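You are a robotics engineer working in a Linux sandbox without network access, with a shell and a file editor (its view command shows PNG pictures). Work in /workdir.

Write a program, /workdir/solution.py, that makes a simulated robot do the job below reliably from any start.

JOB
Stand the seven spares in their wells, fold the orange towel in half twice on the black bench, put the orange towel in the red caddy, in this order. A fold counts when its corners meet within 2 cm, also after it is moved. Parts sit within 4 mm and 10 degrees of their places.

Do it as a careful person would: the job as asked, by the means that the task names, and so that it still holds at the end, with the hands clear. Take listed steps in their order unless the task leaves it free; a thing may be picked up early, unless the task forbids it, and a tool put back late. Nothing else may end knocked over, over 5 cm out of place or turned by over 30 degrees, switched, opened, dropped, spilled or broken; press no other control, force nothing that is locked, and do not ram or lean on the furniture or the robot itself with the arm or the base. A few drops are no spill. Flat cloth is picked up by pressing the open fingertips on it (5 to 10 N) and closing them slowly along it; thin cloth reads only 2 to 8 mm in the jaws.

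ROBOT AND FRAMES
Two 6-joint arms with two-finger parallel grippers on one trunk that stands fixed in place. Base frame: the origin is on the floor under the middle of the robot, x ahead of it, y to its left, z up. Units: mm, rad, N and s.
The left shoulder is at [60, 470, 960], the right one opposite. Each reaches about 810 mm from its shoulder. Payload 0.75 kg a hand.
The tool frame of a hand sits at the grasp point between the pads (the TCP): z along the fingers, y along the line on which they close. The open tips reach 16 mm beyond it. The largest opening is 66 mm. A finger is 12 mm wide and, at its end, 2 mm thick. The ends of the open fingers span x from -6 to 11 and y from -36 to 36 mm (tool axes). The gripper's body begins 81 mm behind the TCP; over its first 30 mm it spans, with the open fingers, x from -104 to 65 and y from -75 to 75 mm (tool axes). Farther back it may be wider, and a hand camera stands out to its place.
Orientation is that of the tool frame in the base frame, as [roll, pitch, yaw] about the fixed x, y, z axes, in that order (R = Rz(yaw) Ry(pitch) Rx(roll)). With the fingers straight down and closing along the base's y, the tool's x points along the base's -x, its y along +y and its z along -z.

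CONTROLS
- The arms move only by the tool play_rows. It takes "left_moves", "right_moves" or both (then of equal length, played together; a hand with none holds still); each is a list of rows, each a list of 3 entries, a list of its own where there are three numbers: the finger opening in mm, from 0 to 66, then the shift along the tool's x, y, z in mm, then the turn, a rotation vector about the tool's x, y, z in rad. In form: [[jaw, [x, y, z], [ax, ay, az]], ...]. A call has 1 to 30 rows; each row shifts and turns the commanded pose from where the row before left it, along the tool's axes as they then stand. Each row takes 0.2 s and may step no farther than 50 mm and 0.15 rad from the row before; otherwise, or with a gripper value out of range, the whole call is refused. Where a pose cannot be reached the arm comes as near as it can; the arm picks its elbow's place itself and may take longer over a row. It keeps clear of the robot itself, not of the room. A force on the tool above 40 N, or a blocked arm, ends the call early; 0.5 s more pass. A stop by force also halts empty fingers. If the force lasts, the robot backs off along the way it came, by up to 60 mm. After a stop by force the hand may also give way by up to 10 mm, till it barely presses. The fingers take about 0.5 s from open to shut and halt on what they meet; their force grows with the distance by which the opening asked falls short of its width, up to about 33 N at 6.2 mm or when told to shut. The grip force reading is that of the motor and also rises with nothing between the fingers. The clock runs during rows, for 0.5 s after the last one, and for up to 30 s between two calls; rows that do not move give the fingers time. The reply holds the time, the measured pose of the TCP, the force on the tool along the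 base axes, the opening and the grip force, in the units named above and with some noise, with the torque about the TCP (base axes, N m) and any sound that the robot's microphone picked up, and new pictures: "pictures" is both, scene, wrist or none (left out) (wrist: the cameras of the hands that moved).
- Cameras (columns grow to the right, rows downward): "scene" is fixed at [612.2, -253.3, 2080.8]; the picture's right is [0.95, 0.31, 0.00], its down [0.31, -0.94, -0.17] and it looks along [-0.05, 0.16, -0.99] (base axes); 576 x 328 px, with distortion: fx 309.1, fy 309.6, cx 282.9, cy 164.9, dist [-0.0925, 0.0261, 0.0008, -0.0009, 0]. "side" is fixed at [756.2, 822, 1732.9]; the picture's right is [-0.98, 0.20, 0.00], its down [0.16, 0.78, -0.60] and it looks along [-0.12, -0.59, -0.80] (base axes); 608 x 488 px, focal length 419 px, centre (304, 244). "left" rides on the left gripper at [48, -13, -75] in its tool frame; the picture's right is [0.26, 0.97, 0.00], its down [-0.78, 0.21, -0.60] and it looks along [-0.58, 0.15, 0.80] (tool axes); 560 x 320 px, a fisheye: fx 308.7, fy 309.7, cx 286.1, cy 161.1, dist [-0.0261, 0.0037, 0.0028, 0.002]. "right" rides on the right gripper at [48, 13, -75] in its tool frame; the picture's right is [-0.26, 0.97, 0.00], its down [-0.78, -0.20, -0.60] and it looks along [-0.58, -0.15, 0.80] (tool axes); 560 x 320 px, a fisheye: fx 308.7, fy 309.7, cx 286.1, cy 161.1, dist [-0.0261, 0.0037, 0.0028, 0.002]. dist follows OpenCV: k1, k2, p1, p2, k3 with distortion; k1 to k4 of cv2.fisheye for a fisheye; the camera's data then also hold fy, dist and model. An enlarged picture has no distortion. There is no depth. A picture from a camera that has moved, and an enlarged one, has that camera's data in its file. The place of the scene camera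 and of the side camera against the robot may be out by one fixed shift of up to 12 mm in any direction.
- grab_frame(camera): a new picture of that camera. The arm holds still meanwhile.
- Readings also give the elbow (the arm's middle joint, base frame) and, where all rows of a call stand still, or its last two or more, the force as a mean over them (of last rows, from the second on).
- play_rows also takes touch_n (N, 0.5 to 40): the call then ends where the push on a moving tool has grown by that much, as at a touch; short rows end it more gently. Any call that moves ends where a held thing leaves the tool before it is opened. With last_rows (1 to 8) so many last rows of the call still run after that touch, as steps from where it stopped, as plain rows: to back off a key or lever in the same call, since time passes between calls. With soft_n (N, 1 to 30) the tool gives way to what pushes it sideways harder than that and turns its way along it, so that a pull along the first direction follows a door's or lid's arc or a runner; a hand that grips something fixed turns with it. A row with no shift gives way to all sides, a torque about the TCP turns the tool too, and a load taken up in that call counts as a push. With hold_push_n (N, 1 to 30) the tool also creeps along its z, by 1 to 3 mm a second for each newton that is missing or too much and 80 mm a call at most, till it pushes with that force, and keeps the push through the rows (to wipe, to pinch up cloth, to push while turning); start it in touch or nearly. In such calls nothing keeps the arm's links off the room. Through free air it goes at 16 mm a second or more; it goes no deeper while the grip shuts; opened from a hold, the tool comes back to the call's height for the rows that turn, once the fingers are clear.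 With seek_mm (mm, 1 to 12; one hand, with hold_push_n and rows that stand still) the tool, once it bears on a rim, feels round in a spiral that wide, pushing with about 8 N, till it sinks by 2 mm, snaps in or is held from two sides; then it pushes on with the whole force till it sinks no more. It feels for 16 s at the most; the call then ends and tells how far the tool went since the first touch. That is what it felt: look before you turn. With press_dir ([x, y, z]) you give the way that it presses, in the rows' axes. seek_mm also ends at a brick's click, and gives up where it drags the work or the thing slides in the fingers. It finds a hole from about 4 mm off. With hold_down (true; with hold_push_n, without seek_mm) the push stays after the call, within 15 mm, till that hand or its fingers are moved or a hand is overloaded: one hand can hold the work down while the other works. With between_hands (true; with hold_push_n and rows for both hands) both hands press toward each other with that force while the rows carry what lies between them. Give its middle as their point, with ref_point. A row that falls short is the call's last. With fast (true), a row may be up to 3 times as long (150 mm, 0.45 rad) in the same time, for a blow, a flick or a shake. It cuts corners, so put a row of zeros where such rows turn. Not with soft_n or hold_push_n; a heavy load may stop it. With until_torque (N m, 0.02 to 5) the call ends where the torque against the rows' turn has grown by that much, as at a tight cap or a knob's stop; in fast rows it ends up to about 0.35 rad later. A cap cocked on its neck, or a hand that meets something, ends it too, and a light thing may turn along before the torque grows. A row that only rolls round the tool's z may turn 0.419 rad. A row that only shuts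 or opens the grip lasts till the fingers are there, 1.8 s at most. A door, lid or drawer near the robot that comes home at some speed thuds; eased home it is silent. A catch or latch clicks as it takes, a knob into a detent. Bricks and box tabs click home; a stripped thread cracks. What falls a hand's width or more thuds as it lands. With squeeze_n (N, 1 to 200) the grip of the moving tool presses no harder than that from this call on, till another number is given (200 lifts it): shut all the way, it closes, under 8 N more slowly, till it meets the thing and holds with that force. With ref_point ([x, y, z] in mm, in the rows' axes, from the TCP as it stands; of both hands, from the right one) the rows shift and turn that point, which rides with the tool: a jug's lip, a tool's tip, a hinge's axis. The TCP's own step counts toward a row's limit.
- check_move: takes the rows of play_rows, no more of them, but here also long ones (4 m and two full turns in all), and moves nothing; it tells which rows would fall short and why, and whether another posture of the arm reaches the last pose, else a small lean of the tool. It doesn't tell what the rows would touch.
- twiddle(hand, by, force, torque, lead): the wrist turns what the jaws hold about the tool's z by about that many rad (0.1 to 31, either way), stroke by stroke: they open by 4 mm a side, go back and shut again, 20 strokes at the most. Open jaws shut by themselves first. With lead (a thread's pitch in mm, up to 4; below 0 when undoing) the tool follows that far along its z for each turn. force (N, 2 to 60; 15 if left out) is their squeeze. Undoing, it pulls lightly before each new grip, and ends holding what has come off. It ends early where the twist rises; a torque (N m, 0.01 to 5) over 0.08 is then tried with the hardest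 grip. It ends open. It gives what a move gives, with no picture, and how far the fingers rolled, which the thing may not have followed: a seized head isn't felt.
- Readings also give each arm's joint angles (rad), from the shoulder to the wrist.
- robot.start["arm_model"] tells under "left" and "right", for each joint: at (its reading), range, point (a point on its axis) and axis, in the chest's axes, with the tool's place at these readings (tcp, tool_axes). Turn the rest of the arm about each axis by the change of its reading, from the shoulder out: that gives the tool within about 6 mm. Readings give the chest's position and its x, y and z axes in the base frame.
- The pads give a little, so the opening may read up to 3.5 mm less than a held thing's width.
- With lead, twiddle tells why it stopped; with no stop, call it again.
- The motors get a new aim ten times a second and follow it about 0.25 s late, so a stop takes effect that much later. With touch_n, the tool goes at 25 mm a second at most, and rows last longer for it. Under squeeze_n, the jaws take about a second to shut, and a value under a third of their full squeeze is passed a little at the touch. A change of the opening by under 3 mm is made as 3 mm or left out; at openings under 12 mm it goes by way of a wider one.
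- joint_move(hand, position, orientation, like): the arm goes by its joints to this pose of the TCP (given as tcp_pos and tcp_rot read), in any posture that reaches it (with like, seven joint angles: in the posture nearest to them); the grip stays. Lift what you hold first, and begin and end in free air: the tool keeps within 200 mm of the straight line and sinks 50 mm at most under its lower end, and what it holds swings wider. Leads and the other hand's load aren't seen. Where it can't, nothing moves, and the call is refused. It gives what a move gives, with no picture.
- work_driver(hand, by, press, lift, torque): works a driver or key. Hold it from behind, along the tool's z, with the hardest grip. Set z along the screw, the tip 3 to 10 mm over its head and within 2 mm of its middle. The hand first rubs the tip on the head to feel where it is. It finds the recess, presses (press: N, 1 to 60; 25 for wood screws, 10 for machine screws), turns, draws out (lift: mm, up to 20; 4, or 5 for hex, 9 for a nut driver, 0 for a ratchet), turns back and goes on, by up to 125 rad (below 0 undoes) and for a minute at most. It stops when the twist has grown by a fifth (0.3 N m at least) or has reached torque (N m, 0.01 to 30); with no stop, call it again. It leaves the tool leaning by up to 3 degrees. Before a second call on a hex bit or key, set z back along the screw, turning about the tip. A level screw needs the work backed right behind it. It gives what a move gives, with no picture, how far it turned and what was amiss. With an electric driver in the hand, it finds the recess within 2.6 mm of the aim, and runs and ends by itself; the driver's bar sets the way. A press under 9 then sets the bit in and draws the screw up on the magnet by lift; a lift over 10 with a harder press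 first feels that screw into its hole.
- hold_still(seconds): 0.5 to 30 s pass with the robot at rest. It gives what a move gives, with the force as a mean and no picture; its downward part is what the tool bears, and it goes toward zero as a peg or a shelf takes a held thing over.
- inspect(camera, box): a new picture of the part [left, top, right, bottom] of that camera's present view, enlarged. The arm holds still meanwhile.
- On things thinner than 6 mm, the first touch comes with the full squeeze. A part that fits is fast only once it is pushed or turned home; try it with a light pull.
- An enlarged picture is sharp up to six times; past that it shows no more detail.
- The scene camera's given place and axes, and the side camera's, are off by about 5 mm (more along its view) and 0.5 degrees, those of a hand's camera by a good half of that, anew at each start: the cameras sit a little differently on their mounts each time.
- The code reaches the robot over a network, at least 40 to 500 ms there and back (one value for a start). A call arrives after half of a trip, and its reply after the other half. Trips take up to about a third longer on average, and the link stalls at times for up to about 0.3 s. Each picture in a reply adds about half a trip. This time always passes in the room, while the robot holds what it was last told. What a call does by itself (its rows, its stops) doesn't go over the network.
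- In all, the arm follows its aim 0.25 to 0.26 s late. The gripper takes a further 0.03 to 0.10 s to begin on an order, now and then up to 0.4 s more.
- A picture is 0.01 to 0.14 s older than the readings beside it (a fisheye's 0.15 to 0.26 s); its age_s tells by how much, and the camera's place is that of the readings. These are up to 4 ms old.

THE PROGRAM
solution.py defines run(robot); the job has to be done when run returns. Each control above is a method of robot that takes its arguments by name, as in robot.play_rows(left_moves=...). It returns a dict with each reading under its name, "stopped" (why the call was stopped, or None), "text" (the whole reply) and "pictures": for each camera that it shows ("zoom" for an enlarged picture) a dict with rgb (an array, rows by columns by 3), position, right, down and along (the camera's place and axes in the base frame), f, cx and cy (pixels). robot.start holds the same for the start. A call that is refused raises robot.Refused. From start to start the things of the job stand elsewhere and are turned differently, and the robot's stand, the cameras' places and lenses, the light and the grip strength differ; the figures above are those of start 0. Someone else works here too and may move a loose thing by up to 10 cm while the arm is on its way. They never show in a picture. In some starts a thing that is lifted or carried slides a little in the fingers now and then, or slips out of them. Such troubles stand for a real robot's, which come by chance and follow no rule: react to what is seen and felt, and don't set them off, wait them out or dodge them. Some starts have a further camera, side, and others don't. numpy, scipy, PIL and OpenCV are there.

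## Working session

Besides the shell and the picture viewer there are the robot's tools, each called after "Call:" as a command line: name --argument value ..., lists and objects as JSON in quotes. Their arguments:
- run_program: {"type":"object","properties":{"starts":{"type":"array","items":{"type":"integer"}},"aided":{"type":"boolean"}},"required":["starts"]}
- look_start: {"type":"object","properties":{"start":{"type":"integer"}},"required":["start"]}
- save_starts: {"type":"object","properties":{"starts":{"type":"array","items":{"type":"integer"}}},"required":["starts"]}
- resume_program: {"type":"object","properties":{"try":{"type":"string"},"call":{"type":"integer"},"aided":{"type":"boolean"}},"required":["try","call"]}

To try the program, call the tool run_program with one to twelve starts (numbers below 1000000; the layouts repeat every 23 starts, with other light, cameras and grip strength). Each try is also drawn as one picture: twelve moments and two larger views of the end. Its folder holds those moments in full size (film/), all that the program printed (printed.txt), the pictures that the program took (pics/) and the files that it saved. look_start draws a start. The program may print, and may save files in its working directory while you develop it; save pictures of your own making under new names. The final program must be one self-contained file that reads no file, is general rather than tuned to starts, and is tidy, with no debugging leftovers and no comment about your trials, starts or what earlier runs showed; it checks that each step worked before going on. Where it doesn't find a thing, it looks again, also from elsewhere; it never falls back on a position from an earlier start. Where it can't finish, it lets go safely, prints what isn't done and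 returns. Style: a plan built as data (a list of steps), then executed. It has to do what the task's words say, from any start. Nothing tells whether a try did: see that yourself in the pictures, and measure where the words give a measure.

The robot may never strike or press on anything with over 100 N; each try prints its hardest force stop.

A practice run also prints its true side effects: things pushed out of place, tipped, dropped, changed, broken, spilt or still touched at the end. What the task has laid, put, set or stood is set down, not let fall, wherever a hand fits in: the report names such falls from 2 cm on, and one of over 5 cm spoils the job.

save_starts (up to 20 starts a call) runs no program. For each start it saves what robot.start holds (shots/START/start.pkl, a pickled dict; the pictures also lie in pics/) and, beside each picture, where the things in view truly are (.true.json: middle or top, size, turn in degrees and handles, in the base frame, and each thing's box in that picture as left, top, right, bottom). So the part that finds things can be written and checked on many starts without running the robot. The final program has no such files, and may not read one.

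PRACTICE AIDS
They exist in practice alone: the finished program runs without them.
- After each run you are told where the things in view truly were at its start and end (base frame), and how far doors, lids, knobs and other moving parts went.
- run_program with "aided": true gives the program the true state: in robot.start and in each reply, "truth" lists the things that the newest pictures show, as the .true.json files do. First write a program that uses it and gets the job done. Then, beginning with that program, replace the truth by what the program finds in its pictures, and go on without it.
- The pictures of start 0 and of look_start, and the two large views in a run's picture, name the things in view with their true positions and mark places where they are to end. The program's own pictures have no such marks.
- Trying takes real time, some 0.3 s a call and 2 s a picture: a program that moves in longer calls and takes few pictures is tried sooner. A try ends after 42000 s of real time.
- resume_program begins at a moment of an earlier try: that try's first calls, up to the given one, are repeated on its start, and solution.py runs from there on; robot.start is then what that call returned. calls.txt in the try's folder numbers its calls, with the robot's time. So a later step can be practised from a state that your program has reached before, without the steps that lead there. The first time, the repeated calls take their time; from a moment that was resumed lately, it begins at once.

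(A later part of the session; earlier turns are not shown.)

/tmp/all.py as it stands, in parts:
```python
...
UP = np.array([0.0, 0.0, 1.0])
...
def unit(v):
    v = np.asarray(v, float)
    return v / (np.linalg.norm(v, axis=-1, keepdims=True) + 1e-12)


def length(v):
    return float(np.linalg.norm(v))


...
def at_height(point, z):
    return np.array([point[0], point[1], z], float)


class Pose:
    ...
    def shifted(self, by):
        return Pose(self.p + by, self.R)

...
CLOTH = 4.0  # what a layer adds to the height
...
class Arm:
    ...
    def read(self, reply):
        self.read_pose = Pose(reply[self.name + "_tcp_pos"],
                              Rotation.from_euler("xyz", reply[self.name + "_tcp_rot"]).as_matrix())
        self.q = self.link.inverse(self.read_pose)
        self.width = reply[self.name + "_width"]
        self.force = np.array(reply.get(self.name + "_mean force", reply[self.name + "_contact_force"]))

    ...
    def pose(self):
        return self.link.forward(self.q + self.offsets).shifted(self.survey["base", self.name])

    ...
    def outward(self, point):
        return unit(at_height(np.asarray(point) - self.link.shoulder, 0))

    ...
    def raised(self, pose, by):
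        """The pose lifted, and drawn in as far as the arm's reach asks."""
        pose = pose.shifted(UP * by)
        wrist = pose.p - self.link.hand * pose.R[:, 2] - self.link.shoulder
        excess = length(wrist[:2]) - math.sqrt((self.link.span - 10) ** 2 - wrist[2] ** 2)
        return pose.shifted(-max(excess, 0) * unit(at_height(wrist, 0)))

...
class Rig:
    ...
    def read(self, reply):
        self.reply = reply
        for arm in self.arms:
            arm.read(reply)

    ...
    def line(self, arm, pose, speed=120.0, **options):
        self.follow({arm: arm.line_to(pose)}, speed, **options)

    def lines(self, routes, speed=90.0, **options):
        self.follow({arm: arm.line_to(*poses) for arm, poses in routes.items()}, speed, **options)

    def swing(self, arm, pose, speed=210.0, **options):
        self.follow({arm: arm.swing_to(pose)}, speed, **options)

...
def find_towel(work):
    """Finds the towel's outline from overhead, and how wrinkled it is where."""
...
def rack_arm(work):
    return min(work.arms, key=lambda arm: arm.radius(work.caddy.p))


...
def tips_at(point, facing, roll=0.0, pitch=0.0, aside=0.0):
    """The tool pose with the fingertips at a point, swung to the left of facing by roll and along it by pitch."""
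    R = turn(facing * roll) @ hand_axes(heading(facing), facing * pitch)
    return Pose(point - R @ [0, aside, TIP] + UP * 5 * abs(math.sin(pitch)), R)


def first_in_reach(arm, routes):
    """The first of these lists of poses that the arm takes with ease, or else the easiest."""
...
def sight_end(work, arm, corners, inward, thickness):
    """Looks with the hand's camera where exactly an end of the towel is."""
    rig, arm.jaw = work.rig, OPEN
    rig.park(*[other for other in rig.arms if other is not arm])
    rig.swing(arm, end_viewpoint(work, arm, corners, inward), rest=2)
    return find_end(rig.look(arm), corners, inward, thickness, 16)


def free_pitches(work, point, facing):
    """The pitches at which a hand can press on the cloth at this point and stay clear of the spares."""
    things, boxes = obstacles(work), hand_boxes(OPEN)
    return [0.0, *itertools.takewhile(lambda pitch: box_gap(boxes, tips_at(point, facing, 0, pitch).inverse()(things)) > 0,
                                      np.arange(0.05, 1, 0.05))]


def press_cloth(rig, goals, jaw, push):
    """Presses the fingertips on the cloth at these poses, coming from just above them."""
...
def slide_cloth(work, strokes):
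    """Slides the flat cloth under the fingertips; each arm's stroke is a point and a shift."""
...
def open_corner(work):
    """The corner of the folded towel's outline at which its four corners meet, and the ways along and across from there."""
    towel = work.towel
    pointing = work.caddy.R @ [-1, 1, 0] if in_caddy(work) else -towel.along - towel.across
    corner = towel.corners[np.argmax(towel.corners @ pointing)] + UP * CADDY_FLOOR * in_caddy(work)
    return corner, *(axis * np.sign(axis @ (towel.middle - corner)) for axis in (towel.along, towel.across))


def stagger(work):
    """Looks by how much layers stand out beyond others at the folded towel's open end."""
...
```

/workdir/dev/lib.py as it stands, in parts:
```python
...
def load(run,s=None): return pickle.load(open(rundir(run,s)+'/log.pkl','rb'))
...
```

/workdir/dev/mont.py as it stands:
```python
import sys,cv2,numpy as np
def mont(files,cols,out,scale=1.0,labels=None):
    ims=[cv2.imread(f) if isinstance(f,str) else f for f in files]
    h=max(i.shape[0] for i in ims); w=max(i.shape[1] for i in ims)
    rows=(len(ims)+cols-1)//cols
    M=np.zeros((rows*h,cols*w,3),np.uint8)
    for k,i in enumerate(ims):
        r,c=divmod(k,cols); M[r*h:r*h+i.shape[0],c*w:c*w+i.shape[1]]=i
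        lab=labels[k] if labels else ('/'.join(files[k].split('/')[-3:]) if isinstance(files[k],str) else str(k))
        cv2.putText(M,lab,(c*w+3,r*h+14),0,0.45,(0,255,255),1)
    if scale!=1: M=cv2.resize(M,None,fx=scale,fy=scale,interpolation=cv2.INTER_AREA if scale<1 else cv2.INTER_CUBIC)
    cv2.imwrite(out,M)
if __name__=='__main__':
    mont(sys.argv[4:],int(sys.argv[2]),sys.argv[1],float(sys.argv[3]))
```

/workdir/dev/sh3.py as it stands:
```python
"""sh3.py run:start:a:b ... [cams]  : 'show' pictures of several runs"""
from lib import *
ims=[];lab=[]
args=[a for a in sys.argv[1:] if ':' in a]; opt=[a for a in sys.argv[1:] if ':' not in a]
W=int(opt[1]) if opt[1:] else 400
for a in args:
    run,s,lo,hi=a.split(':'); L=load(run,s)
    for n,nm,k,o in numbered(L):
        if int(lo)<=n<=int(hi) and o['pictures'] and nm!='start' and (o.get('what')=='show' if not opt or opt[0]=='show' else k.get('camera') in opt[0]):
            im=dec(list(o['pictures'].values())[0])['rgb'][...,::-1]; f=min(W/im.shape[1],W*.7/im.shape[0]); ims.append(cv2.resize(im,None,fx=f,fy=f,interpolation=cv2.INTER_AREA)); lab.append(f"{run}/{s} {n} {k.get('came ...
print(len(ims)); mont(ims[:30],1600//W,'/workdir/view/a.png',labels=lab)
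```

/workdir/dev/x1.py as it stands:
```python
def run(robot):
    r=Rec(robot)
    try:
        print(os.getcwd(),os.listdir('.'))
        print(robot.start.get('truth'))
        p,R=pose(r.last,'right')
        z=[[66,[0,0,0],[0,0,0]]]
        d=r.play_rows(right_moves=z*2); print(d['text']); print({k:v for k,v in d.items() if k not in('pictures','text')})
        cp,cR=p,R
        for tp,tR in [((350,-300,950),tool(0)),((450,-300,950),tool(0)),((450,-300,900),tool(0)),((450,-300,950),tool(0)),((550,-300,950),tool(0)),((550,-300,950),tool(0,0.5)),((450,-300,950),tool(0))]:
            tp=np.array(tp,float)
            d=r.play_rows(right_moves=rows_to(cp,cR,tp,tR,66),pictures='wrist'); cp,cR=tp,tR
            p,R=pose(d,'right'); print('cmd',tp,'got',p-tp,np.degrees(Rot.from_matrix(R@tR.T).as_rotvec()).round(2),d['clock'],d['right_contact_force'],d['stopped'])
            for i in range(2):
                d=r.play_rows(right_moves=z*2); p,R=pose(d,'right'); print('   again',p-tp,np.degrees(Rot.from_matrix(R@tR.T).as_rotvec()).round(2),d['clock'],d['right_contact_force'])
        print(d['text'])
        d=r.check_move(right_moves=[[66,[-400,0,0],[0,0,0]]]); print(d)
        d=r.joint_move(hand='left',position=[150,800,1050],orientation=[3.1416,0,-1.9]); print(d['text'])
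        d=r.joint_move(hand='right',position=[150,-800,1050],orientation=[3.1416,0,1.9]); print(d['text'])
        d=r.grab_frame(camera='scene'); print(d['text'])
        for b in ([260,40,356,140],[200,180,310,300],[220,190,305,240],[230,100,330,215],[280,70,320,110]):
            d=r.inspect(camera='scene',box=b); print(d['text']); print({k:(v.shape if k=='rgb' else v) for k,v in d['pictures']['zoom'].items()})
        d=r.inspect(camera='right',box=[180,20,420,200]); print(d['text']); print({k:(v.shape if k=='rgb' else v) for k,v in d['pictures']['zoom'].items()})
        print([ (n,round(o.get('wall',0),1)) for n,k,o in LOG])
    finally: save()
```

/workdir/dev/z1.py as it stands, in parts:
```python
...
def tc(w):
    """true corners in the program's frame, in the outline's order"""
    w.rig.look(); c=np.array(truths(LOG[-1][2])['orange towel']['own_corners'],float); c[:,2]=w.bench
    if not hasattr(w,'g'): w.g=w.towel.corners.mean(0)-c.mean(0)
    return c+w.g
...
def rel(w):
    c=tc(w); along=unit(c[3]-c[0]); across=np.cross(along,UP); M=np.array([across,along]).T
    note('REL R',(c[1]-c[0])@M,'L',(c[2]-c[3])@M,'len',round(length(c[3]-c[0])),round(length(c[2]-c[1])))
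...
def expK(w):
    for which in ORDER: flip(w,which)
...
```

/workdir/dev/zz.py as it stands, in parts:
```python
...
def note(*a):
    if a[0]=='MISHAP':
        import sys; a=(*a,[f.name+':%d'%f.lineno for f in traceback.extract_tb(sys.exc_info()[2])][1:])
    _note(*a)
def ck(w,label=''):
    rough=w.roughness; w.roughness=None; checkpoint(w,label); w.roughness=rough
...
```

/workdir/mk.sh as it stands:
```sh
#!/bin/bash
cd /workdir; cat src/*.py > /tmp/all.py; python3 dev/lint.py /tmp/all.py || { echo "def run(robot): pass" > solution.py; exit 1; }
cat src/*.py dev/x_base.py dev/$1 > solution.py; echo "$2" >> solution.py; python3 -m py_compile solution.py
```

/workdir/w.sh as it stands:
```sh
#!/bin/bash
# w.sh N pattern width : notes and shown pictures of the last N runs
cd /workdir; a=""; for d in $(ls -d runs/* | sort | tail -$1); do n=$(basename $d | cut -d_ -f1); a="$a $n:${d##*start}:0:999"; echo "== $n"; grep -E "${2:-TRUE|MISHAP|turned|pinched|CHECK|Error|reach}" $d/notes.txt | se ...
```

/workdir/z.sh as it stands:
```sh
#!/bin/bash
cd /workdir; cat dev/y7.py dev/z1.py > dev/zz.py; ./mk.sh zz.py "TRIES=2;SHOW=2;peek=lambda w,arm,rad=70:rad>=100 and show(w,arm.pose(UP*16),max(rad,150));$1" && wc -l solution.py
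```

View /workdir/view/a.png

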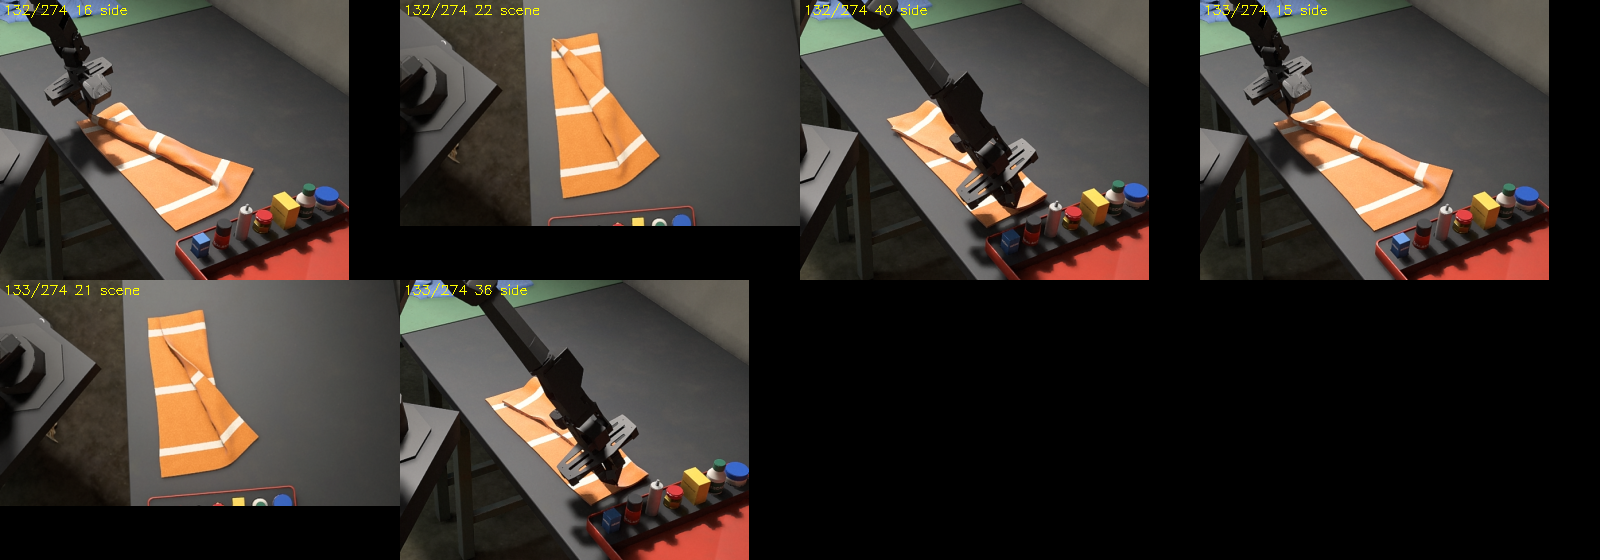

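```bash
cd /workdir && cat >> dev/z1.py <<'E'
def expN(w):
    arm=w.arms[0]; rel(w)
    for which,a,i,da,di in STROKES:
        c=tc(w); along=unit(c[3]-c[0]); across=np.cross(along,UP)
        far,near,sign=(c[2],c[3],-1) if which=='L' else (c[1],c[0],1)
        shift=near-far if da is None else da*across+di*sign*along
        slide_cloth(w,{arm:(far+a*across+i*sign*along+2*CLOTH*UP,shift)})
        find_towel(w); rel(w)
E
./z.sh "RESUME=('131_start274',376,11);EXP='expN';STROKES=[('R',20,20,None,0),('L',20,20,0,-20),('L',100,25,40,0)]"; cd dev; python3 - <<'E'
from lib import *
L=load(132)
for n,k,o in L[-3:]: print(n,len(k.get('right_moves',[])),o['text'][:420].replace('\n',' | '))
E
```

```text
3004 solution.py
inspect 0 2.13 times; it has an f, cx and cy of its own
play_rows 3 clock: 697.3 | left_tcp_pos: [87.2, 243.8, 1029.3] | left_tcp_rot: [-3.141, -0.007, 1.691] | left_contact_force: [0.1, -0.5, 0.1] | left_mean force: [-0.28, 0.27, -0.24] | left_ft_torque: [-0.01, 0.04, 0.06] | left_width: 66.0 | left_grasp_force: 0.1 | left_joint angles: [1.45, -0.424, 0.0, 2.091, 0.0, 1.482, -0.002] | left_elbow: [51.8, 539.1, 1258.0] | right_tcp_pos: [105.3, -921.1, 789.2] | right_tcp_rot: [-2.686, -0.026, -2.323] | right
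play_rows 12 clock: 698.5 | left_tcp_pos: [87.2, 243.8, 1029.3] | left_tcp_rot: [-3.141, -0.007, 1.691] | left_contact_force: [0.1, -0.3, 0.2] | left_ft_torque: [0.0, 0.02, 0.0] | left_width: 66.0 | left_grasp_force: 0.2 | left_joint angles: [1.45, -0.424, 0.0, 2.091, 0.0, 1.482, -0.002] | left_elbow: [51.8, 539.1, 1258.0] | right_tcp_pos: [98.0, -917.7, 793.4] | right_tcp_rot: [-2.688, -0.031, -2.33] | right_contact_force: [-0.5, -2.6, -1.5] | right_ft
```

Call:
resume_program --try "131_start274" --call 376 --aided true

```text
start 274: the program ran to its end; ended at 782 s after 37 calls; force stops 0; side effects: none; picture: runs/135_start274/film.png
truly, at the start (base frame, mm): grease pot middle [592.0, -853.0, 771.0], turned -93.0 degrees; small descaler bottle middle [698.0, -532.0, 789.0], turned -75.0 degrees; yellow thermostat carton middle [566.0, -739.0, 782.0], turned -38.0 degrees; drain valve middle [485.0, -598.0, 775.0], turned -102.0 degrees; anode rod middle [396.0, -545.0, 796.0], turned -165.0 degrees; sealant stick middle [651.0, -728.0, 783.0], turned -132.0 degrees; blue lamp carton middle [400.0, -626.0, 775.0], turned 73.0 degrees; orange towel middle [299.0, -833.0, 752.0], its own corners [[68.0, -889.0, 750.0], [250.0, -1063.0, 752.0], [525.0, -773.0, 750.0], [349.0, -605.0, 750.0]], 97% lying open; black bench top [370.0, -971.0, 747.0], turned -138.0 degrees; red caddy top [-14.0, -1137.0, 751.0], turned -138.0 degrees; red caddy middle [13.0, -1113.0, 762.0], turned -138.0 degrees
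truly, at the end (base frame, mm): grease pot middle [187.0, -1141.0, 775.0], turned -157.0 degrees; small descaler bottle middle [152.0, -1103.0, 793.0], turned -154.0 degrees; yellow thermostat carton middle [120.0, -1067.0, 786.0], turned -139.0 degrees; drain valve middle [88.0, -1033.0, 779.0], turned -167.0 degrees; anode rod middle [58.0, -999.0, 800.0], turned 132.0 degrees; sealant stick middle [29.0, -967.0, 787.0], turned 179.0 degrees; blue lamp carton middle [0.0, -934.0, 779.0], turned 44.0 degrees; orange towel middle [256.0, -791.0, 754.0], its own corners [[69.0, -882.0, 750.0], [82.0, -884.0, 757.0], [347.0, -609.0, 750.0], [376.0, -627.0, 750.0]], 50% lying open; black bench top [370.0, -971.0, 747.0], turned -138.0 degrees; red caddy top [-14.0, -1137.0, 751.0], turned -138.0 degrees
```

```bash
cd /workdir && ./w.sh 1 "TRUE|REL|MISHAP|slid|Error|reach|Mishap" 400
```

```text
== 135
[377] REL R [ 7.9 20. ] L [-41.7 -25.3] len 400 358
[384] slid (([-20. -8. 0.] [ 8.7 -0.1 -2.7]))
[389] TRUE ((68 -885 1) (82 -884 8) (312 -598 3) (359 -611 1)) 0.51 gaps (14 49 367 400 377 389)
[390] REL R [ 8.9 10.9] L [-41.7 -25.3] len 400 367
[396] slid (([14.6 13.7 0. ] [-2.2 -3.4 -6.5]))
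[400] TRUE ((68 -885 1) (81 -885 8) (324 -590 1) (359 -612 1)) 0.51 gaps (13 41 382 399 391 390)
[401] REL R [8.9 9.5] L [-40. -10.5] len 399 382
[408] slid (([ 27.4 -29.2 0. ] [-0.9 4.9 -3.8]))
[412] TRUE ((69 -882 1) (82 -884 8) (347 -609 1) (376 -627 1)) 0.50 gaps (13 34 382 399 390 390)
[413] REL R [9.8 8.7] L [-32.4 -10.8] len 399 382
3
```

View /workdir/view/a.png

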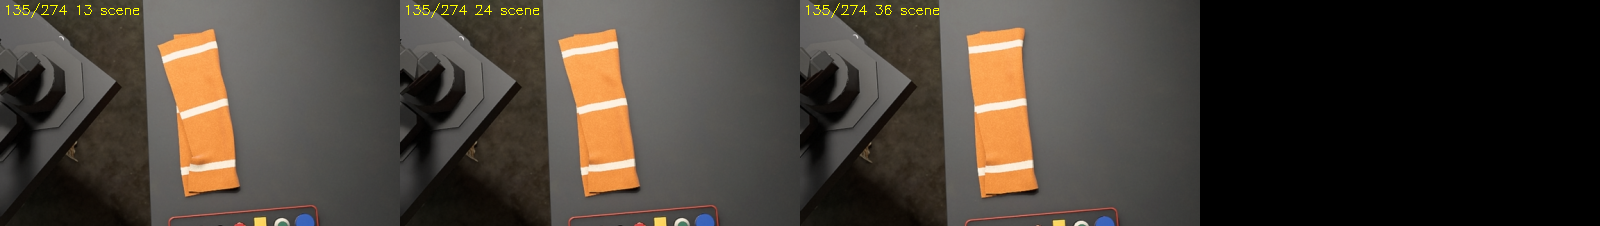

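```bash
cd /workdir/dev; python3 - <<'E'
from lib import *
L=load(132)
for n,k,o in L[-1:]: print(n,len(k.get('right_moves',[])),o['stopped'],o['text'][420:].replace('\n',' | '))
E
```

```text
play_rows 12 None _torque: [0.01, -0.03, 0.03] | right_width: 24.0 | right_grasp_force: 0.1 | right_joint angles: [-1.627, 0.469, 0.0, 1.963, 0.731, 0.494, -3.061] | right_elbow: [49.0, -659.0, 1201.0] | right hand out of reach, approached as far as the arm can: row 2 (row 2: joint 6 at its end (1 is at the shoulder); short by 13.0 mm and 0.035 rad) | right joints allow a turn about the tool's z of: [6.109, 0.0] | chest position: [0.0, 0.1, 960.1] | chest axes: [[1.0, 0.0, 0.0], [0.0, 1.0, 0.0], [0.0, 0.0, 1.0]]
```

```bash
cd /workdir && cat >> dev/z1.py <<'E'
def stroke(w,arm,point,shift):
    rig=w.rig
    route=first_in_reach(arm, ([tips_at(point + part * shift, arm.outward(point), 0, pitch) for part in (0, 1)] for pitch in free_pitches(w, point, arm.outward(point))))
    rig.swing(arm,arm.raised(route[0],150))
    press_cloth(rig,{arm:route[0]},SJAW,SPUSH)
    goal=arm.pose.p+shift
    for k in range(2):
        rig.line(arm,arm.goal.shifted(at_height(goal-arm.pose.p,0)),40.0,rest=2,touching=True,hold_push_n=SPUSH)
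    note('slid',shift,arm.pose.p-goal)
    rig.lines({arm:[arm.pose.shifted(UP*20),arm.raised(arm.pose,150)]})
def correct(w,n=4):
    arm=w.arms[0]
    for k in range(n):
        c=tc(w); along=unit(c[3]-c[0]); across=np.cross(along,UP)
        far,near,sign=max([(c[2],c[3],-1),(c[1],c[0],1)],key=lambda e:length(e[0]-e[1]))
        if length(far-near)<6: break
        stroke(w,arm,far+22*across+22*sign*along+2*CLOTH*UP,near-far); rel(w)
    find_towel(w); ck(w,'corrected')
def expKC(w):
    expK(w); correct(w)
SJAW,SPUSH=16.,4.
FROM_END,INSET=22,30
SNAPS=()
ARC1=[(200,22,50,0),(140,18,80,0),(100,15,50,0),(75,15,18,0)]
ARC2=[(200,95,50,0,.4),(140,70,80,0),(100,45,50,0),(70,25,18,0)]
E
echo 0 > dev/counter; ./z.sh "RESUME=('131_start274',331,11);EXP='expKC';ORDER='LR';VARIANTS=[{},dict(ORDER='RL')]"
```

```text
3029 solution.py
```

Call:
resume_program --try "131_start274" --call 331 --aided true

```text
start 274: the program ran to its end; ended at 791 s after 88 calls; force stops 0; side effects: none; picture: runs/136_start274/film.png
truly, at the start (base frame, mm): grease pot middle [592.0, -853.0, 771.0], turned -93.0 degrees; small descaler bottle middle [698.0, -532.0, 789.0], turned -75.0 degrees; yellow thermostat carton middle [566.0, -739.0, 782.0], turned -38.0 degrees; drain valve middle [485.0, -598.0, 775.0], turned -102.0 degrees; anode rod middle [396.0, -545.0, 796.0], turned -165.0 degrees; sealant stick middle [651.0, -728.0, 783.0], turned -132.0 degrees; blue lamp carton middle [400.0, -626.0, 775.0], turned 73.0 degrees; orange towel middle [299.0, -833.0, 752.0], its own corners [[68.0, -889.0, 750.0], [250.0, -1063.0, 752.0], [525.0, -773.0, 750.0], [349.0, -605.0, 750.0]], 97% lying open; black bench top [370.0, -971.0, 747.0], turned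 -138.0 degrees; red caddy top [-14.0, -1137.0, 751.0], turned -138.0 degrees; red caddy middle [13.0, -1113.0, 762.0], turned -138.0 degrees
truly, at the end (base frame, mm): grease pot middle [187.0, -1141.0, 775.0], turned -157.0 degrees; small descaler bottle middle [152.0, -1103.0, 793.0], turned -154.0 degrees; yellow thermostat carton middle [120.0, -1067.0, 786.0], turned -139.0 degrees; drain valve middle [88.0, -1033.0, 779.0], turned -167.0 degrees; anode rod middle [58.0, -999.0, 800.0], turned 132.0 degrees; sealant stick middle [29.0, -967.0, 787.0], turned 179.0 degrees; blue lamp carton middle [0.0, -934.0, 779.0], turned 44.0 degrees; orange towel middle [246.0, -774.0, 754.0], its own corners [[80.0, -896.0, 750.0], [88.0, -897.0, 756.0], [289.0, -579.0, 756.0], [290.0, -576.0, 750.0]], 50% lying open; black bench top [370.0, -971.0, 747.0], turned -138.0 degrees; red caddy top [-14.0, -1137.0, 751.0], turned -138.0 degrees
```

Call:
resume_program --try "131_start274" --call 331 --aided true

```text
start 274: the program ran to its end; ended at 793 s after 90 calls; force stops 0; side effects: none; picture: runs/137_start274/film.png
truly, at the start (base frame, mm): grease pot middle [592.0, -853.0, 771.0], turned -93.0 degrees; small descaler bottle middle [698.0, -532.0, 789.0], turned -75.0 degrees; yellow thermostat carton middle [566.0, -739.0, 782.0], turned -38.0 degrees; drain valve middle [485.0, -598.0, 775.0], turned -102.0 degrees; anode rod middle [396.0, -545.0, 796.0], turned -165.0 degrees; sealant stick middle [651.0, -728.0, 783.0], turned -132.0 degrees; blue lamp carton middle [400.0, -626.0, 775.0], turned 73.0 degrees; orange towel middle [299.0, -833.0, 752.0], its own corners [[68.0, -889.0, 750.0], [250.0, -1063.0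, 752.0], [525.0, -773.0, 750.0], [349.0, -605.0, 750.0]], 97% lying open; black bench top [370.0, -971.0, 747.0], turned -138.0 degrees; red caddy top [-14.0, -1137.0, 751.0], turned -138.0 degrees; red caddy middle [13.0, -1113.0, 762.0], turned -138.0 degrees
truly, at the end (base frame, mm): grease pot middle [187.0, -1141.0, 775.0], turned -157.0 degrees; small descaler bottle middle [152.0, -1103.0, 793.0], turned -154.0 degrees; yellow thermostat carton middle [120.0, -1067.0, 786.0], turned -139.0 degrees; drain valve middle [88.0, -1033.0, 779.0], turned -167.0 degrees; anode rod middle [58.0, -999.0, 800.0], turned 132.0 degrees; sealant stick middle [29.0, -967.0, 787.0], turned 179.0 degrees; blue lamp carton middle [0.0, -934.0, 779.0], turned 44.0 degrees; orange towel middle [249.0, -776.0, 759.0], its own corners [[65.0, -866.0, 750.0], [112.0, -891.0, 771.0], [328.0, -596.0, 750.0], [367.0, -611.0, 752.0]], 45% lying open; black bench top [370.0, -971.0, 747.0], turned -138.0 degrees; red caddy top [-14.0, -1137.0, 751.0], turned -138.0 degrees
```

```bash
cd /workdir && ./w.sh 2 "REL|MISHAP|slid|pinched|CHECK|Error|reach|Mishap" 530
```

```text
== 136
[343] pinched (([-0.2 3.9 3.3] 4.70))
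[355] REL R [248.5 59.3] L [64.1 8.5] len 400 395
[355] CHECKPOINT 355 L
[366] pinched (([ 3.5 -2.4 3.1] 4.40))
[378] REL R [62.3 4.4] L [83.3 -5.9] len 398 388
[378] CHECKPOINT 378 R
[386] slid [-56. 62. 0.] [ 0.6 0.9 -0.5]
[388] REL R [16.3 11.7] L [ -3.3 -15.2] len 380 353
[395] slid [-20. -1. 0.] [ 1.1 -2.4 -0.3]
[397] REL R [11.4 2.6] L [ -2.4 -14.7] len 380 363
[404] slid [10. 11. 0.] [ 1.1 -0.4 -0.6]
[406] REL R [11.4 2.7] L [ 0.8 -3.1] len 383 377
[413] slid [-11. 4. 0.] [ 4.8 -2.2 -0.3]
[415] REL R [7.2 3.6] L [ 0.8 -3.1] len 383 376
[419] CHECKPOINT 419 corrected
== 137
[341] pinched (([3.4 1.6 2.7] 3.60))
[353] REL R [61.7 7.4] L [249.9 -56.6] len 398 384
[353] CHECKPOINT 353 R
[363] pinched (([0.6 2.5 3.1] 6.00))
[375] REL R [64. 14.] L [65.6 -6.6] len 396 376
[375] CHECKPOINT 375 L
[384] slid [-43. 50. 0.] [-0.3 0.3 -1.1]
[386] REL R [69. 15.6] L [ 31.6 -16.1] len 394 364
[395] slid [-62. 34. 0.] [-0. -0. 0.2]
[397] REL R [47.1 9.3] L [ 46.7 -20.4] len 391 361
[406] slid [-17. 48. 0.] [ 0.5 -1.3 -0.3]
[408] REL R [50.2 18.1] L [-37. -48.2] len 388 334
[416] slid [60. 10. 0.] [-2. -0.1 -0.9]
[418] REL R [49.4 19.8] L [-36.6 -20.1] len 395 366
[421] CHECKPOINT 421 corrected
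6
```

View /workdir/view/a.png

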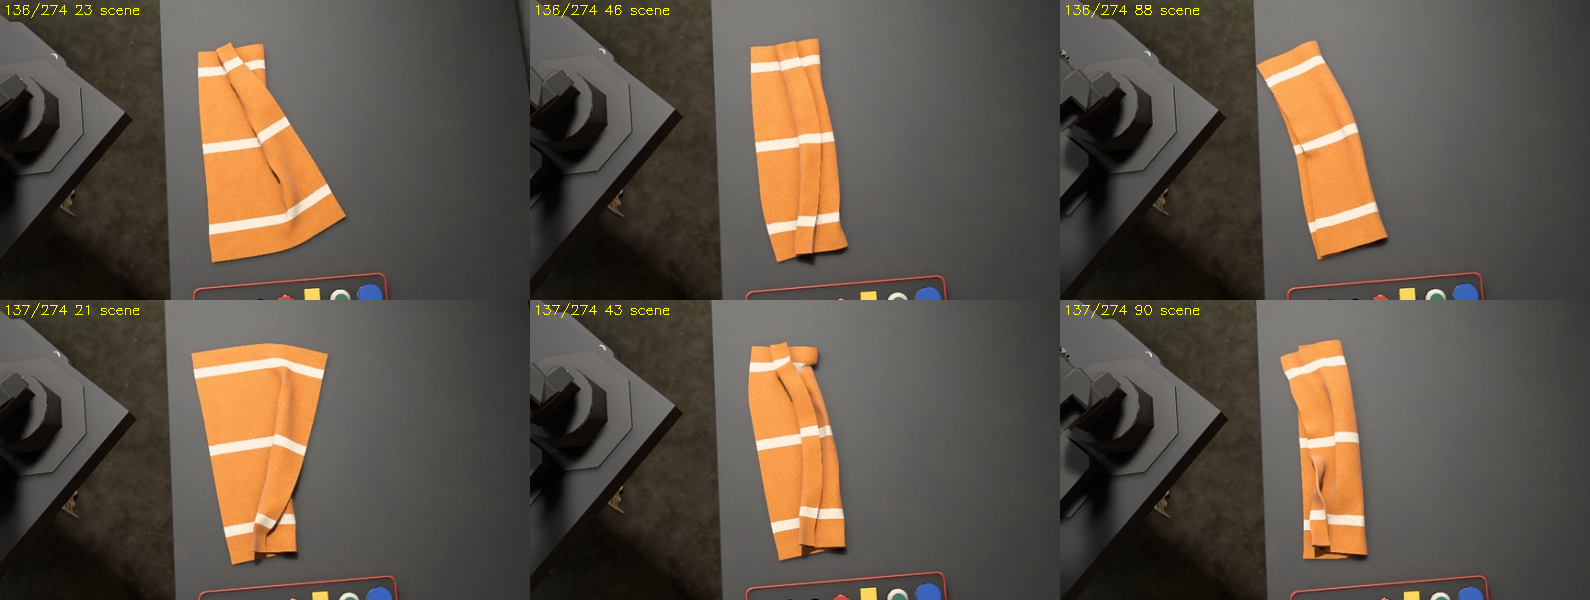

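```bash
cd /workdir && cat >> dev/z1.py <<'E'
FROM_END,INSET=20,12
ARC1=[(200,20,55,0),(140,16,90,0),(90,14,60,0),(50,14,18,0)]
ARC2=[(200,95,55,0,.4),(135,70,95,0),(80,40,60,0),(30,18,18,0)]
E
echo 0 > dev/counter; ./z.sh "RESUME=('131_start274',331,11);EXP='expKC';ORDER='LR';VARIANTS=[dict(SPUSH=1.5),dict(ORDER='RL',SPUSH=1.5),dict(SPUSH=8,SJAW=0.)]"
```

```text
3032 solution.py
```

Call:
resume_program --try "131_start274" --call 331 --aided true

```text
start 274: the program ran to its end; ended at 752 s after 68 calls; force stops 0; side effects: none; picture: runs/138_start274/film.png
truly, at the start (base frame, mm): grease pot middle [592.0, -853.0, 771.0], turned -93.0 degrees; small descaler bottle middle [698.0, -532.0, 789.0], turned -75.0 degrees; yellow thermostat carton middle [566.0, -739.0, 782.0], turned -38.0 degrees; drain valve middle [485.0, -598.0, 775.0], turned -102.0 degrees; anode rod middle [396.0, -545.0, 796.0], turned -165.0 degrees; sealant stick middle [651.0, -728.0, 783.0], turned -132.0 degrees; blue lamp carton middle [400.0, -626.0, 775.0], turned 73.0 degrees; orange towel middle [299.0, -833.0, 752.0], its own corners [[68.0, -889.0, 750.0], [250.0, -1063.0, 752.0], [525.0, -773.0, 750.0], [349.0, -605.0, 750.0]], 97% lying open; black bench top [370.0, -971.0, 747.0], turned -138.0 degrees; red caddy top [-14.0, -1137.0, 751.0], turned -138.0 degrees; red caddy middle [13.0, -1113.0, 762.0], turned -138.0 degrees
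truly, at the end (base frame, mm): grease pot middle [187.0, -1141.0, 775.0], turned -157.0 degrees; small descaler bottle middle [152.0, -1103.0, 793.0], turned -154.0 degrees; yellow thermostat carton middle [120.0, -1067.0, 786.0], turned -139.0 degrees; drain valve middle [88.0, -1033.0, 779.0], turned -167.0 degrees; anode rod middle [58.0, -999.0, 800.0], turned 132.0 degrees; sealant stick middle [29.0, -967.0, 787.0], turned 179.0 degrees; blue lamp carton middle [0.0, -934.0, 779.0], turned 44.0 degrees; orange towel middle [259.0, -793.0, 754.0], its own corners [[78.0, -893.0, 750.0], [78.0, -888.0, 757.0], [358.0, -613.0, 759.0], [359.0, -611.0, 750.0]], 52% lying open; black bench top [370.0, -971.0, 747.0], turned -138.0 degrees; red caddy top [-14.0, -1137.0, 751.0], turned -138.0 degrees
```

Call:
resume_program --try "131_start274" --call 331 --aided true

```text
start 274: the program ran to its end; ended at 786 s after 88 calls; force stops 0; side effects: none; picture: runs/139_start274/film.png
truly, at the start (base frame, mm): grease pot middle [592.0, -853.0, 771.0], turned -93.0 degrees; small descaler bottle middle [698.0, -532.0, 789.0], turned -75.0 degrees; yellow thermostat carton middle [566.0, -739.0, 782.0], turned -38.0 degrees; drain valve middle [485.0, -598.0, 775.0], turned -102.0 degrees; anode rod middle [396.0, -545.0, 796.0], turned -165.0 degrees; sealant stick middle [651.0, -728.0, 783.0], turned -132.0 degrees; blue lamp carton middle [400.0, -626.0, 775.0], turned 73.0 degrees; orange towel middle [299.0, -833.0, 752.0], its own corners [[68.0, -889.0, 750.0], [250.0, -1063.0, 752.0], [525.0, -773.0, 750.0], [349.0, -605.0, 750.0]], 97% lying open; black bench top [370.0, -971.0, 747.0], turned -138.0 degrees; red caddy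 top [-14.0, -1137.0, 751.0], turned -138.0 degrees; red caddy middle [13.0, -1113.0, 762.0], turned -138.0 degrees
truly, at the end (base frame, mm): grease pot middle [187.0, -1141.0, 775.0], turned -157.0 degrees; small descaler bottle middle [152.0, -1103.0, 793.0], turned -154.0 degrees; yellow thermostat carton middle [120.0, -1067.0, 786.0], turned -139.0 degrees; drain valve middle [88.0, -1033.0, 779.0], turned -167.0 degrees; anode rod middle [58.0, -999.0, 800.0], turned 132.0 degrees; sealant stick middle [29.0, -967.0, 787.0], turned 179.0 degrees; blue lamp carton middle [0.0, -934.0, 779.0], turned 44.0 degrees; orange towel middle [250.0, -789.0, 754.0], its own corners [[61.0, -883.0, 750.0], [73.0, -884.0, 763.0], [346.0, -605.0, 767.0], [347.0, -606.0, 750.0]], 51% lying open; black bench top [370.0, -971.0, 747.0], turned -138.0 degrees; red caddy top [-14.0, -1137.0, 751.0], turned -138.0 degrees
```

Call:
resume_program --try "131_start274" --call 331 --aided true

```text
start 274: the program ran to its end; ended at 729 s after 59 calls; force stops 0; side effects: none; picture: runs/140_start274/film.png
truly, at the start (base frame, mm): grease pot middle [592.0, -853.0, 771.0], turned -93.0 degrees; small descaler bottle middle [698.0, -532.0, 789.0], turned -75.0 degrees; yellow thermostat carton middle [566.0, -739.0, 782.0], turned -38.0 degrees; drain valve middle [485.0, -598.0, 775.0], turned -102.0 degrees; anode rod middle [396.0, -545.0, 796.0], turned -165.0 degrees; sealant stick middle [651.0, -728.0, 783.0], turned -132.0 degrees; blue lamp carton middle [400.0, -626.0, 775.0], turned 73.0 degrees; orange towel middle [299.0, -833.0, 752.0], its own corners [[68.0, -889.0, 750.0], [250.0, -1063.0, 752.0], [525.0, -773.0, 750.0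], [349.0, -605.0, 750.0]], 97% lying open; black bench top [370.0, -971.0, 747.0], turned -138.0 degrees; red caddy top [-14.0, -1137.0, 751.0], turned -138.0 degrees; red caddy middle [13.0, -1113.0, 762.0], turned -138.0 degrees
truly, at the end (base frame, mm): grease pot middle [187.0, -1141.0, 775.0], turned -157.0 degrees; small descaler bottle middle [152.0, -1103.0, 793.0], turned -154.0 degrees; yellow thermostat carton middle [120.0, -1067.0, 786.0], turned -139.0 degrees; drain valve middle [88.0, -1033.0, 779.0], turned -167.0 degrees; anode rod middle [58.0, -999.0, 800.0], turned 132.0 degrees; sealant stick middle [29.0, -967.0, 787.0], turned 179.0 degrees; blue lamp carton middle [0.0, -934.0, 779.0], turned 44.0 degrees; orange towel middle [259.0, -793.0, 754.0], its own corners [[77.0, -892.0, 750.0], [81.0, -892.0, 757.0], [356.0, -614.0, 758.0], [360.0, -611.0, 750.0]], 51% lying open; black bench top [370.0, -971.0, 747.0], turned -138.0 degrees; red caddy top [-14.0, -1137.0, 751.0], turned -138.0 degrees
```

```bash
cd /workdir && ./w.sh 3 "REL|MISHAP|pinched|CHECK|Error|reach|Mishap" 530
```

```text
== 138
[340] pinched (([ 1.5 -5.5 4.2] 4.30))
[352] REL R [242.7 71.5] L [14.4 -5.1] len 398 395
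[352] CHECKPOINT 352 L
[360] pinched (([3.1 9.9 3. ] 6.60))
[372] REL R [-12. 13.5] L [-10.7 -17.6] len 397 366
[372] CHECKPOINT 372 R
[383] REL R [-12. 13.4] L [ 0.7 -2.1] len 398 383
[394] REL R [-3.5 3.5] L [ 0.7 -2.1] len 398 392
[399] CHECKPOINT 399 corrected
== 139
[340] pinched (([ 4.2 -5.6 3.1] 3.00))
[352] REL R [32.9 5.3] L [244.2 -65.9] len 397 389
[352] CHECKPOINT 352 R
[363] pinched (([ 4.1 -3.1 4. ] 4.60))
[375] REL R [21.4 12.4] L [ -3.7 -10.6] len 397 375
[375] CHECKPOINT 375 L
[386] REL R [16.3 7.7] L [ -2.2 -10.6] len 399 381
[397] REL R [16.2 6.6] L [ -2. -10.6] len 398 381
[407] REL R [7.7 5.1] L [ -2. -10.6] len 398 383
[416] REL R [9.1 7.9] L [-1.4 -0. ] len 398 390
[419] CHECKPOINT 419 corrected
== 140
[341] pinched (([-0.2 -4.1 3.8] 4.30))
[353] REL R [242.6 72.9] L [15.7 -3.6] len 398 394
[353] CHECKPOINT 353 L
[363] pinched (([4.9 5.7 2.5] 3.50))
[375] REL R [2.1 2.1] L [ -9.9 -15.6] len 397 380
[375] CHECKPOINT 375 R
[386] REL R [2.8 2.8] L [-0.7 -5. ] len 399 391
[390] CHECKPOINT 390 corrected
9
```

View /workdir/view/a.png

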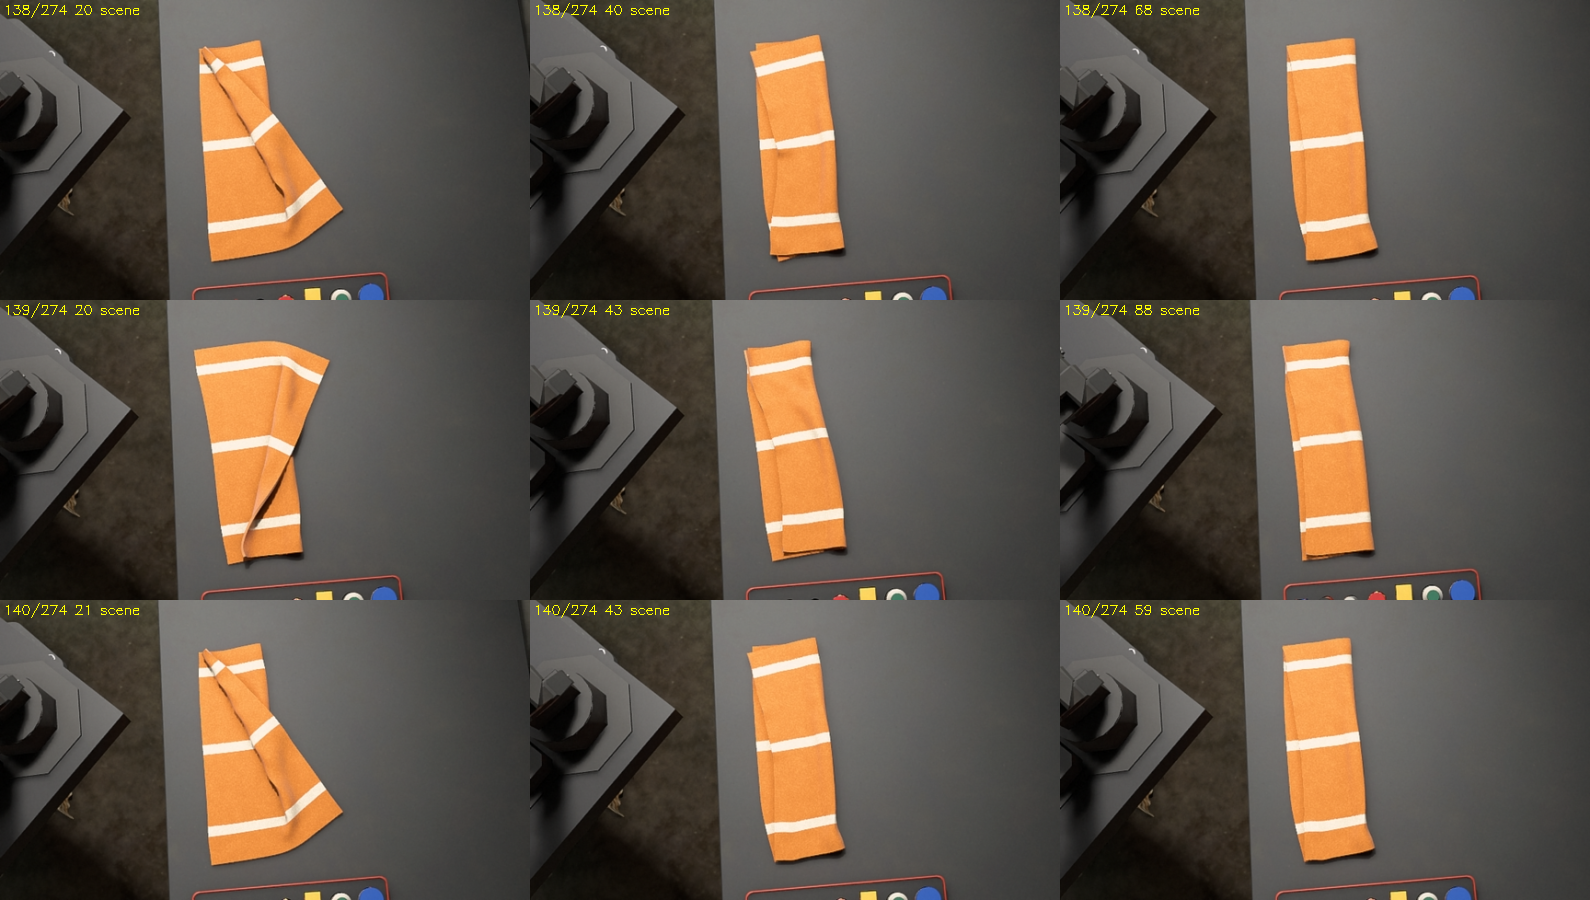

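```bash
cd /workdir && cat > dev/st.py <<'E'
"""st.py first last : corner offsets (inward, aside) of corners 0,3,2 against the bottom corner 1, per TRUE line"""
import sys,glob,re,numpy as np
for d in sorted(glob.glob('/workdir/runs/*')):
    n=int(d.split('/')[-1][:3])
    if not int(sys.argv[1])<=n<=int(sys.argv[-1]): continue
    try: T=open(d+'/notes.txt').read()
    except: continue
    out=[]
    for m in re.finditer(r'towel \[([^\]]*)\].*\n.*TRUE (.*\)\)) (0\.\d+)|STEP (sq|put)',T):
        if m[4]: out.append(m[4]); continue
        if float(m[3])>.35: continue
        o=np.array(m[1].split(),float).reshape(4,2); c=np.array(re.findall(r'-?\d+',m[2]),float).reshape(4,3)
        al=o[2]+o[3]-o[0]-o[1]; al/=np.linalg.norm(al); ac=np.array([al[1],-al[0]]); v=o.mean(0)-c[1,:2]
        M=np.array([al*np.sign(al@v),ac*np.sign(ac@v)]).T
        r=(c[[0,3,2],:2]-c[1,:2])@M; D=np.linalg.norm(c[:,None]-c,axis=2).max(); P=np.linalg.norm(c[:,None,:2]-c[:,:2],axis=2).max()
        s='%d,%d,%d/%d,%d,%d z%d P%d D%d'%(*np.round(r.T.ravel()),np.ptp(c[:,2]),round(P),round(D))
        if s not in out: out.append(s)
    if any('/' in s for s in out): print(d.split('/')[-1],' | '.join(out))
E
python3 dev/st.py 80 97 | tail -32
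```

```text
082_start241 0,-1,6/-3,-5,-3 z18 P7 D19 | sq | put | 0,-2,3/1,2,5 z18 P6 D19 | sq
082_start242 -11,-5,-3/24,-1,2 z13 P26 D27 | sq | put | -20,-7,-8/28,4,7 z14 P34 D35 | sq
082_start243 -10,-5,-4/21,4,9 z18 P24 D24 | sq | put | -11,3,5/25,6,9 z20 P27 D28 | sq
082_start244 0,-12,5/-4,-3,-5 z17 P17 D18 | sq | 3,-6,8/-4,-3,-7 z23 P15 D25 | put | 1,-13,2/0,5,3 z18 P15 D20 | sq
082_start245 -11,-8,-6/17,8,7 z16 P20 D21 | sq | put | -12,-4,-2/20,9,4 z13 P23 D24 | sq
082_start246 -7,2,8/11,2,4 z18 P16 D20 | sq | put | -9,3,9/13,1,1 z18 P22 D25 | sq
082_start247 1,-1,7/-3,-2,-1 z18 P8 D19 | sq | put | -4,-7,3/-1,6,4 z18 P10 D19 | sq
082_start248 1,-3,7/-3,-8,-4 z18 P11 D20 | sq | 2,0,6/-2,-6,-4 z18 P8 D20 | put | -3,-8,6/0,-2,-1 z18 P14 D19 | sq
085_start158 3,0,14/-1,-5,-3 z36 P15 D39 | 3,-7,8/-1,-6,-4 z20 P15 D22 | 2,-9,8/-1,-6,-4 z16 P17 D19
086_start158 3,0,14/-1,-5,-3 z36 P15 D39 | 2,-4,11/-1,-6,-4 z20 P16 D23 | 1,-8,9/0,-6,-3 z17 P17 D20 | 0,-9,7/1,-4,-2 z17 P16 D19 | 0,-9,7/1,-4,1 z18 P16 D19 | 1,-8,10/-1,-6,-1 z18 P18 D21 | 1,-7,9/-2,-7,-5 z17 P17 D20 | 0,-9,6/-2,-7,-4 z17 P16 D19
087_start251 0,4,12/-3,2,3 z17 P14 D21 | sq | 7,10,14/-1,3,3 z18 P14 D23 | 11,11,14/-1,3,4 z17 P14 D22 | 11,12,15/-1,3,4 z17 P15 D23 | put | -1,0,6/-2,4,6 z18 P11 D20 | sq
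087_start257 1,-5,6/-3,-7,-6 z18 P10 D20 | sq | 1,-4,6/-3,-7,-6 z18 P10 D20 | put | -1,-7,4/4,4,4 z19 P10 D20 | sq
087_start259 2,-9,8/-5,-7,-8 z16 P17 D20 | sq | 1,-7,5/-5,-7,-8 z16 P12 D18 | 4,-5,8/-5,-7,-9 z21 P13 D24 | put | 1,-13,6/1,-1,1 z17 P19 D19 | sq | 2,-8,9/-1,0,-1 z21 P17 D23 | 2,-8,8/-1,0,-1 z21 P16 D23
087_start261 0,-1,4/-8,-9,-8 z17 P9 D19 | sq | put | -4,-5,0/-1,-6,-1 z18 P8 D18 | sq
087_start262 5,-8,8/-8,-5,-3 z17 P16 D19 | sq | 3,-3,6/-7,-6,-4 z17 P9 D18 | put | 2,-5,10/-1,0,2 z18 P15 D21 | sq
087_start263 -3,-1,4/-3,-5,0 z18 P8 D18 | sq | put | -6,1,10/3,0,3 z18 P16 D21 | sq
087_start264 2,-13,4/-5,-6,-9 z16 P17 D19 | sq | 1,-11,5/-6,-6,-10 z17 P16 D21 | 2,-11,6/-6,-7,-12 z20 P17 D24 | 2,-12,5/-5,-6,-11 z20 P17 D23 | put | -1,-13,4/1,1,-1 z17 P18 D19 | sq | 1,-10,6/0,1,-1 z18 P17 D19 | 1,-10,6/0,1,-1 z19 P17 D20
087_start265 3,-15,5/-4,0,4 z18 P21 D22 | sq | 4,-12,5/-4,1,3 z18 P17 D20 | 12,-9,8/-4,1,3 z18 P22 D23 | 9,-11,5/-5,0,1 z17 P21 D22 | put | 4,-16,1/0,4,8 z18 P20 D22 | sq
090_start267 -5,1,4/20,12,-1 z11 P23 D23 | sq | put | -3,5,9/23,13,-1 z9 P26 D26 | sq
090_start271 0,-9,1/13,27,0 z14 P29 D31 | sq | put | -1,-13,-1/16,28,5 z12 P30 D33 | sq
090_start275 2,-5,9/20,39,7 z16 P39 D42 | sq | put | -3,-10,4/26,48,13 z15 P49 D51 | sq
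090_start277 1,-10,2/17,27,1 z12 P29 D31 | sq | put | 0,-13,1/22,32,4 z12 P34 D36 | sq
093_start278 2,0,11/-9,-12,-10 z17 P15 D23 | sq | put | -1,-5,7/-6,-9,-8 z18 P12 D21 | sq
093_start279 2,-3,11/-5,-4,-3 z18 P14 D21 | sq | 3,0,9/-2,-1,-3 z19 P9 D21 | put | 0,-2,11/-1,3,4 z19 P13 D22 | sq
093_start280 1,-2,8/-3,-6,-3 z21 P11 D23 | sq | put | 0,-5,7/-1,-2,4 z21 P13 D22 | sq
093_start281 1,-2,8/-4,-2,-4 z17 P10 D19 | sq | 2,0,6/-3,-1,-3 z17 P6 D18 | put | -2,-7,3/1,4,5 z18 P11 D19 | sq
093_start282 3,-6,10/-5,-4,-6 z19 P16 D22 | sq | 2,-7,8/-4,-3,-6 z19 P15 D21 | put | 0,-12,4/-2,4,1 z19 P16 D19 | sq
093_start283 2,-1,12/-4,-10,-8 z16 P14 D21 | sq | 4,3,12/-4,-10,-9 z17 P15 D23 | put | 0,-1,8/0,-6,-3 z17 P10 D19 | sq
093_start284 1,-9,3/-4,-5,-7 z17 P12 D19 | sq | 2,-2,6/-4,-6,-9 z17 P11 D20 | put | 0,-10,1/1,0,-2 z18 P11 D18 | sq
093_start285 3,-7,8/-6,-2,-4 z17 P15 D19 | sq | 2,-3,4/-5,0,-3 z17 P8 D18 | put | -2,-8,4/1,5,4 z17 P13 D18 | sq
093_start286 2,-5,8/-4,-4,-5 z18 P13 D20 | sq | 4,3,9/-5,-4,-6 z17 P11 D20 | put | 1,-3,7/-1,0,0 z18 P10 D19 | sq
093_start287 1,-12,5/-4,-3,-5 z17 P17 D18 | sq | 1,-12,5/-4,-1,-4 z19 P17 D20 | put | 1,-14,3/-2,3,0 z18 P18 D21 | sq
```

```bash
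cd /workdir && grep -E "CHECKPOINT|STEP" runs/093_start287/notes.txt | tail -14 | cut -c1-60 | tr '\n' ';'; cat >> dev/z1.py <<'E'
def expQ(w):
    arm=rack_arm(w); stagger(w)
    for d,a,s in QS:
        corner,inward,aside=open_corner(w)
        corner = sight_end(w, arm, np.array([corner, corner + aside * w.towel.widths.mean()]), inward, 4 * CLOTH)[0]
        stroke(w,arm,corner+d*inward+a*aside+20*UP,-s*inward); stagger(w)
QS=[(34,22,10),(30,22,8)]
E
n=$(grep CHECKPOINT runs/093_start287/notes.txt | tail -1 | cut -d' ' -f3); echo $n; ./z.sh "RESUME=('093_start287',$n,16);EXP='expQ';SJAW=0.;SPUSH=3"
```

```text
[476] STEP check that all spares stand in their wells;[496] CHECKPOINT 496 29s;[496] STEP fold the towel in half along its length;[569] CHECKPOINT 569 531s;[569] STEP fold the towel in half across;[595] CHECKPOINT 595 169s;[595] STEP square the towel's corners;[608] CHECKPOINT 608 39s;[608] STEP put the towel in the caddy;[639] CHECKPOINT 639 254s;[639] STEP square the towel's corners in the caddy;[641] CHECKPOINT 641 2s;[641] STEP check that the spares still stand in their wells;[660] CHECKPOINT 660 25s;660
3039 solution.py
```

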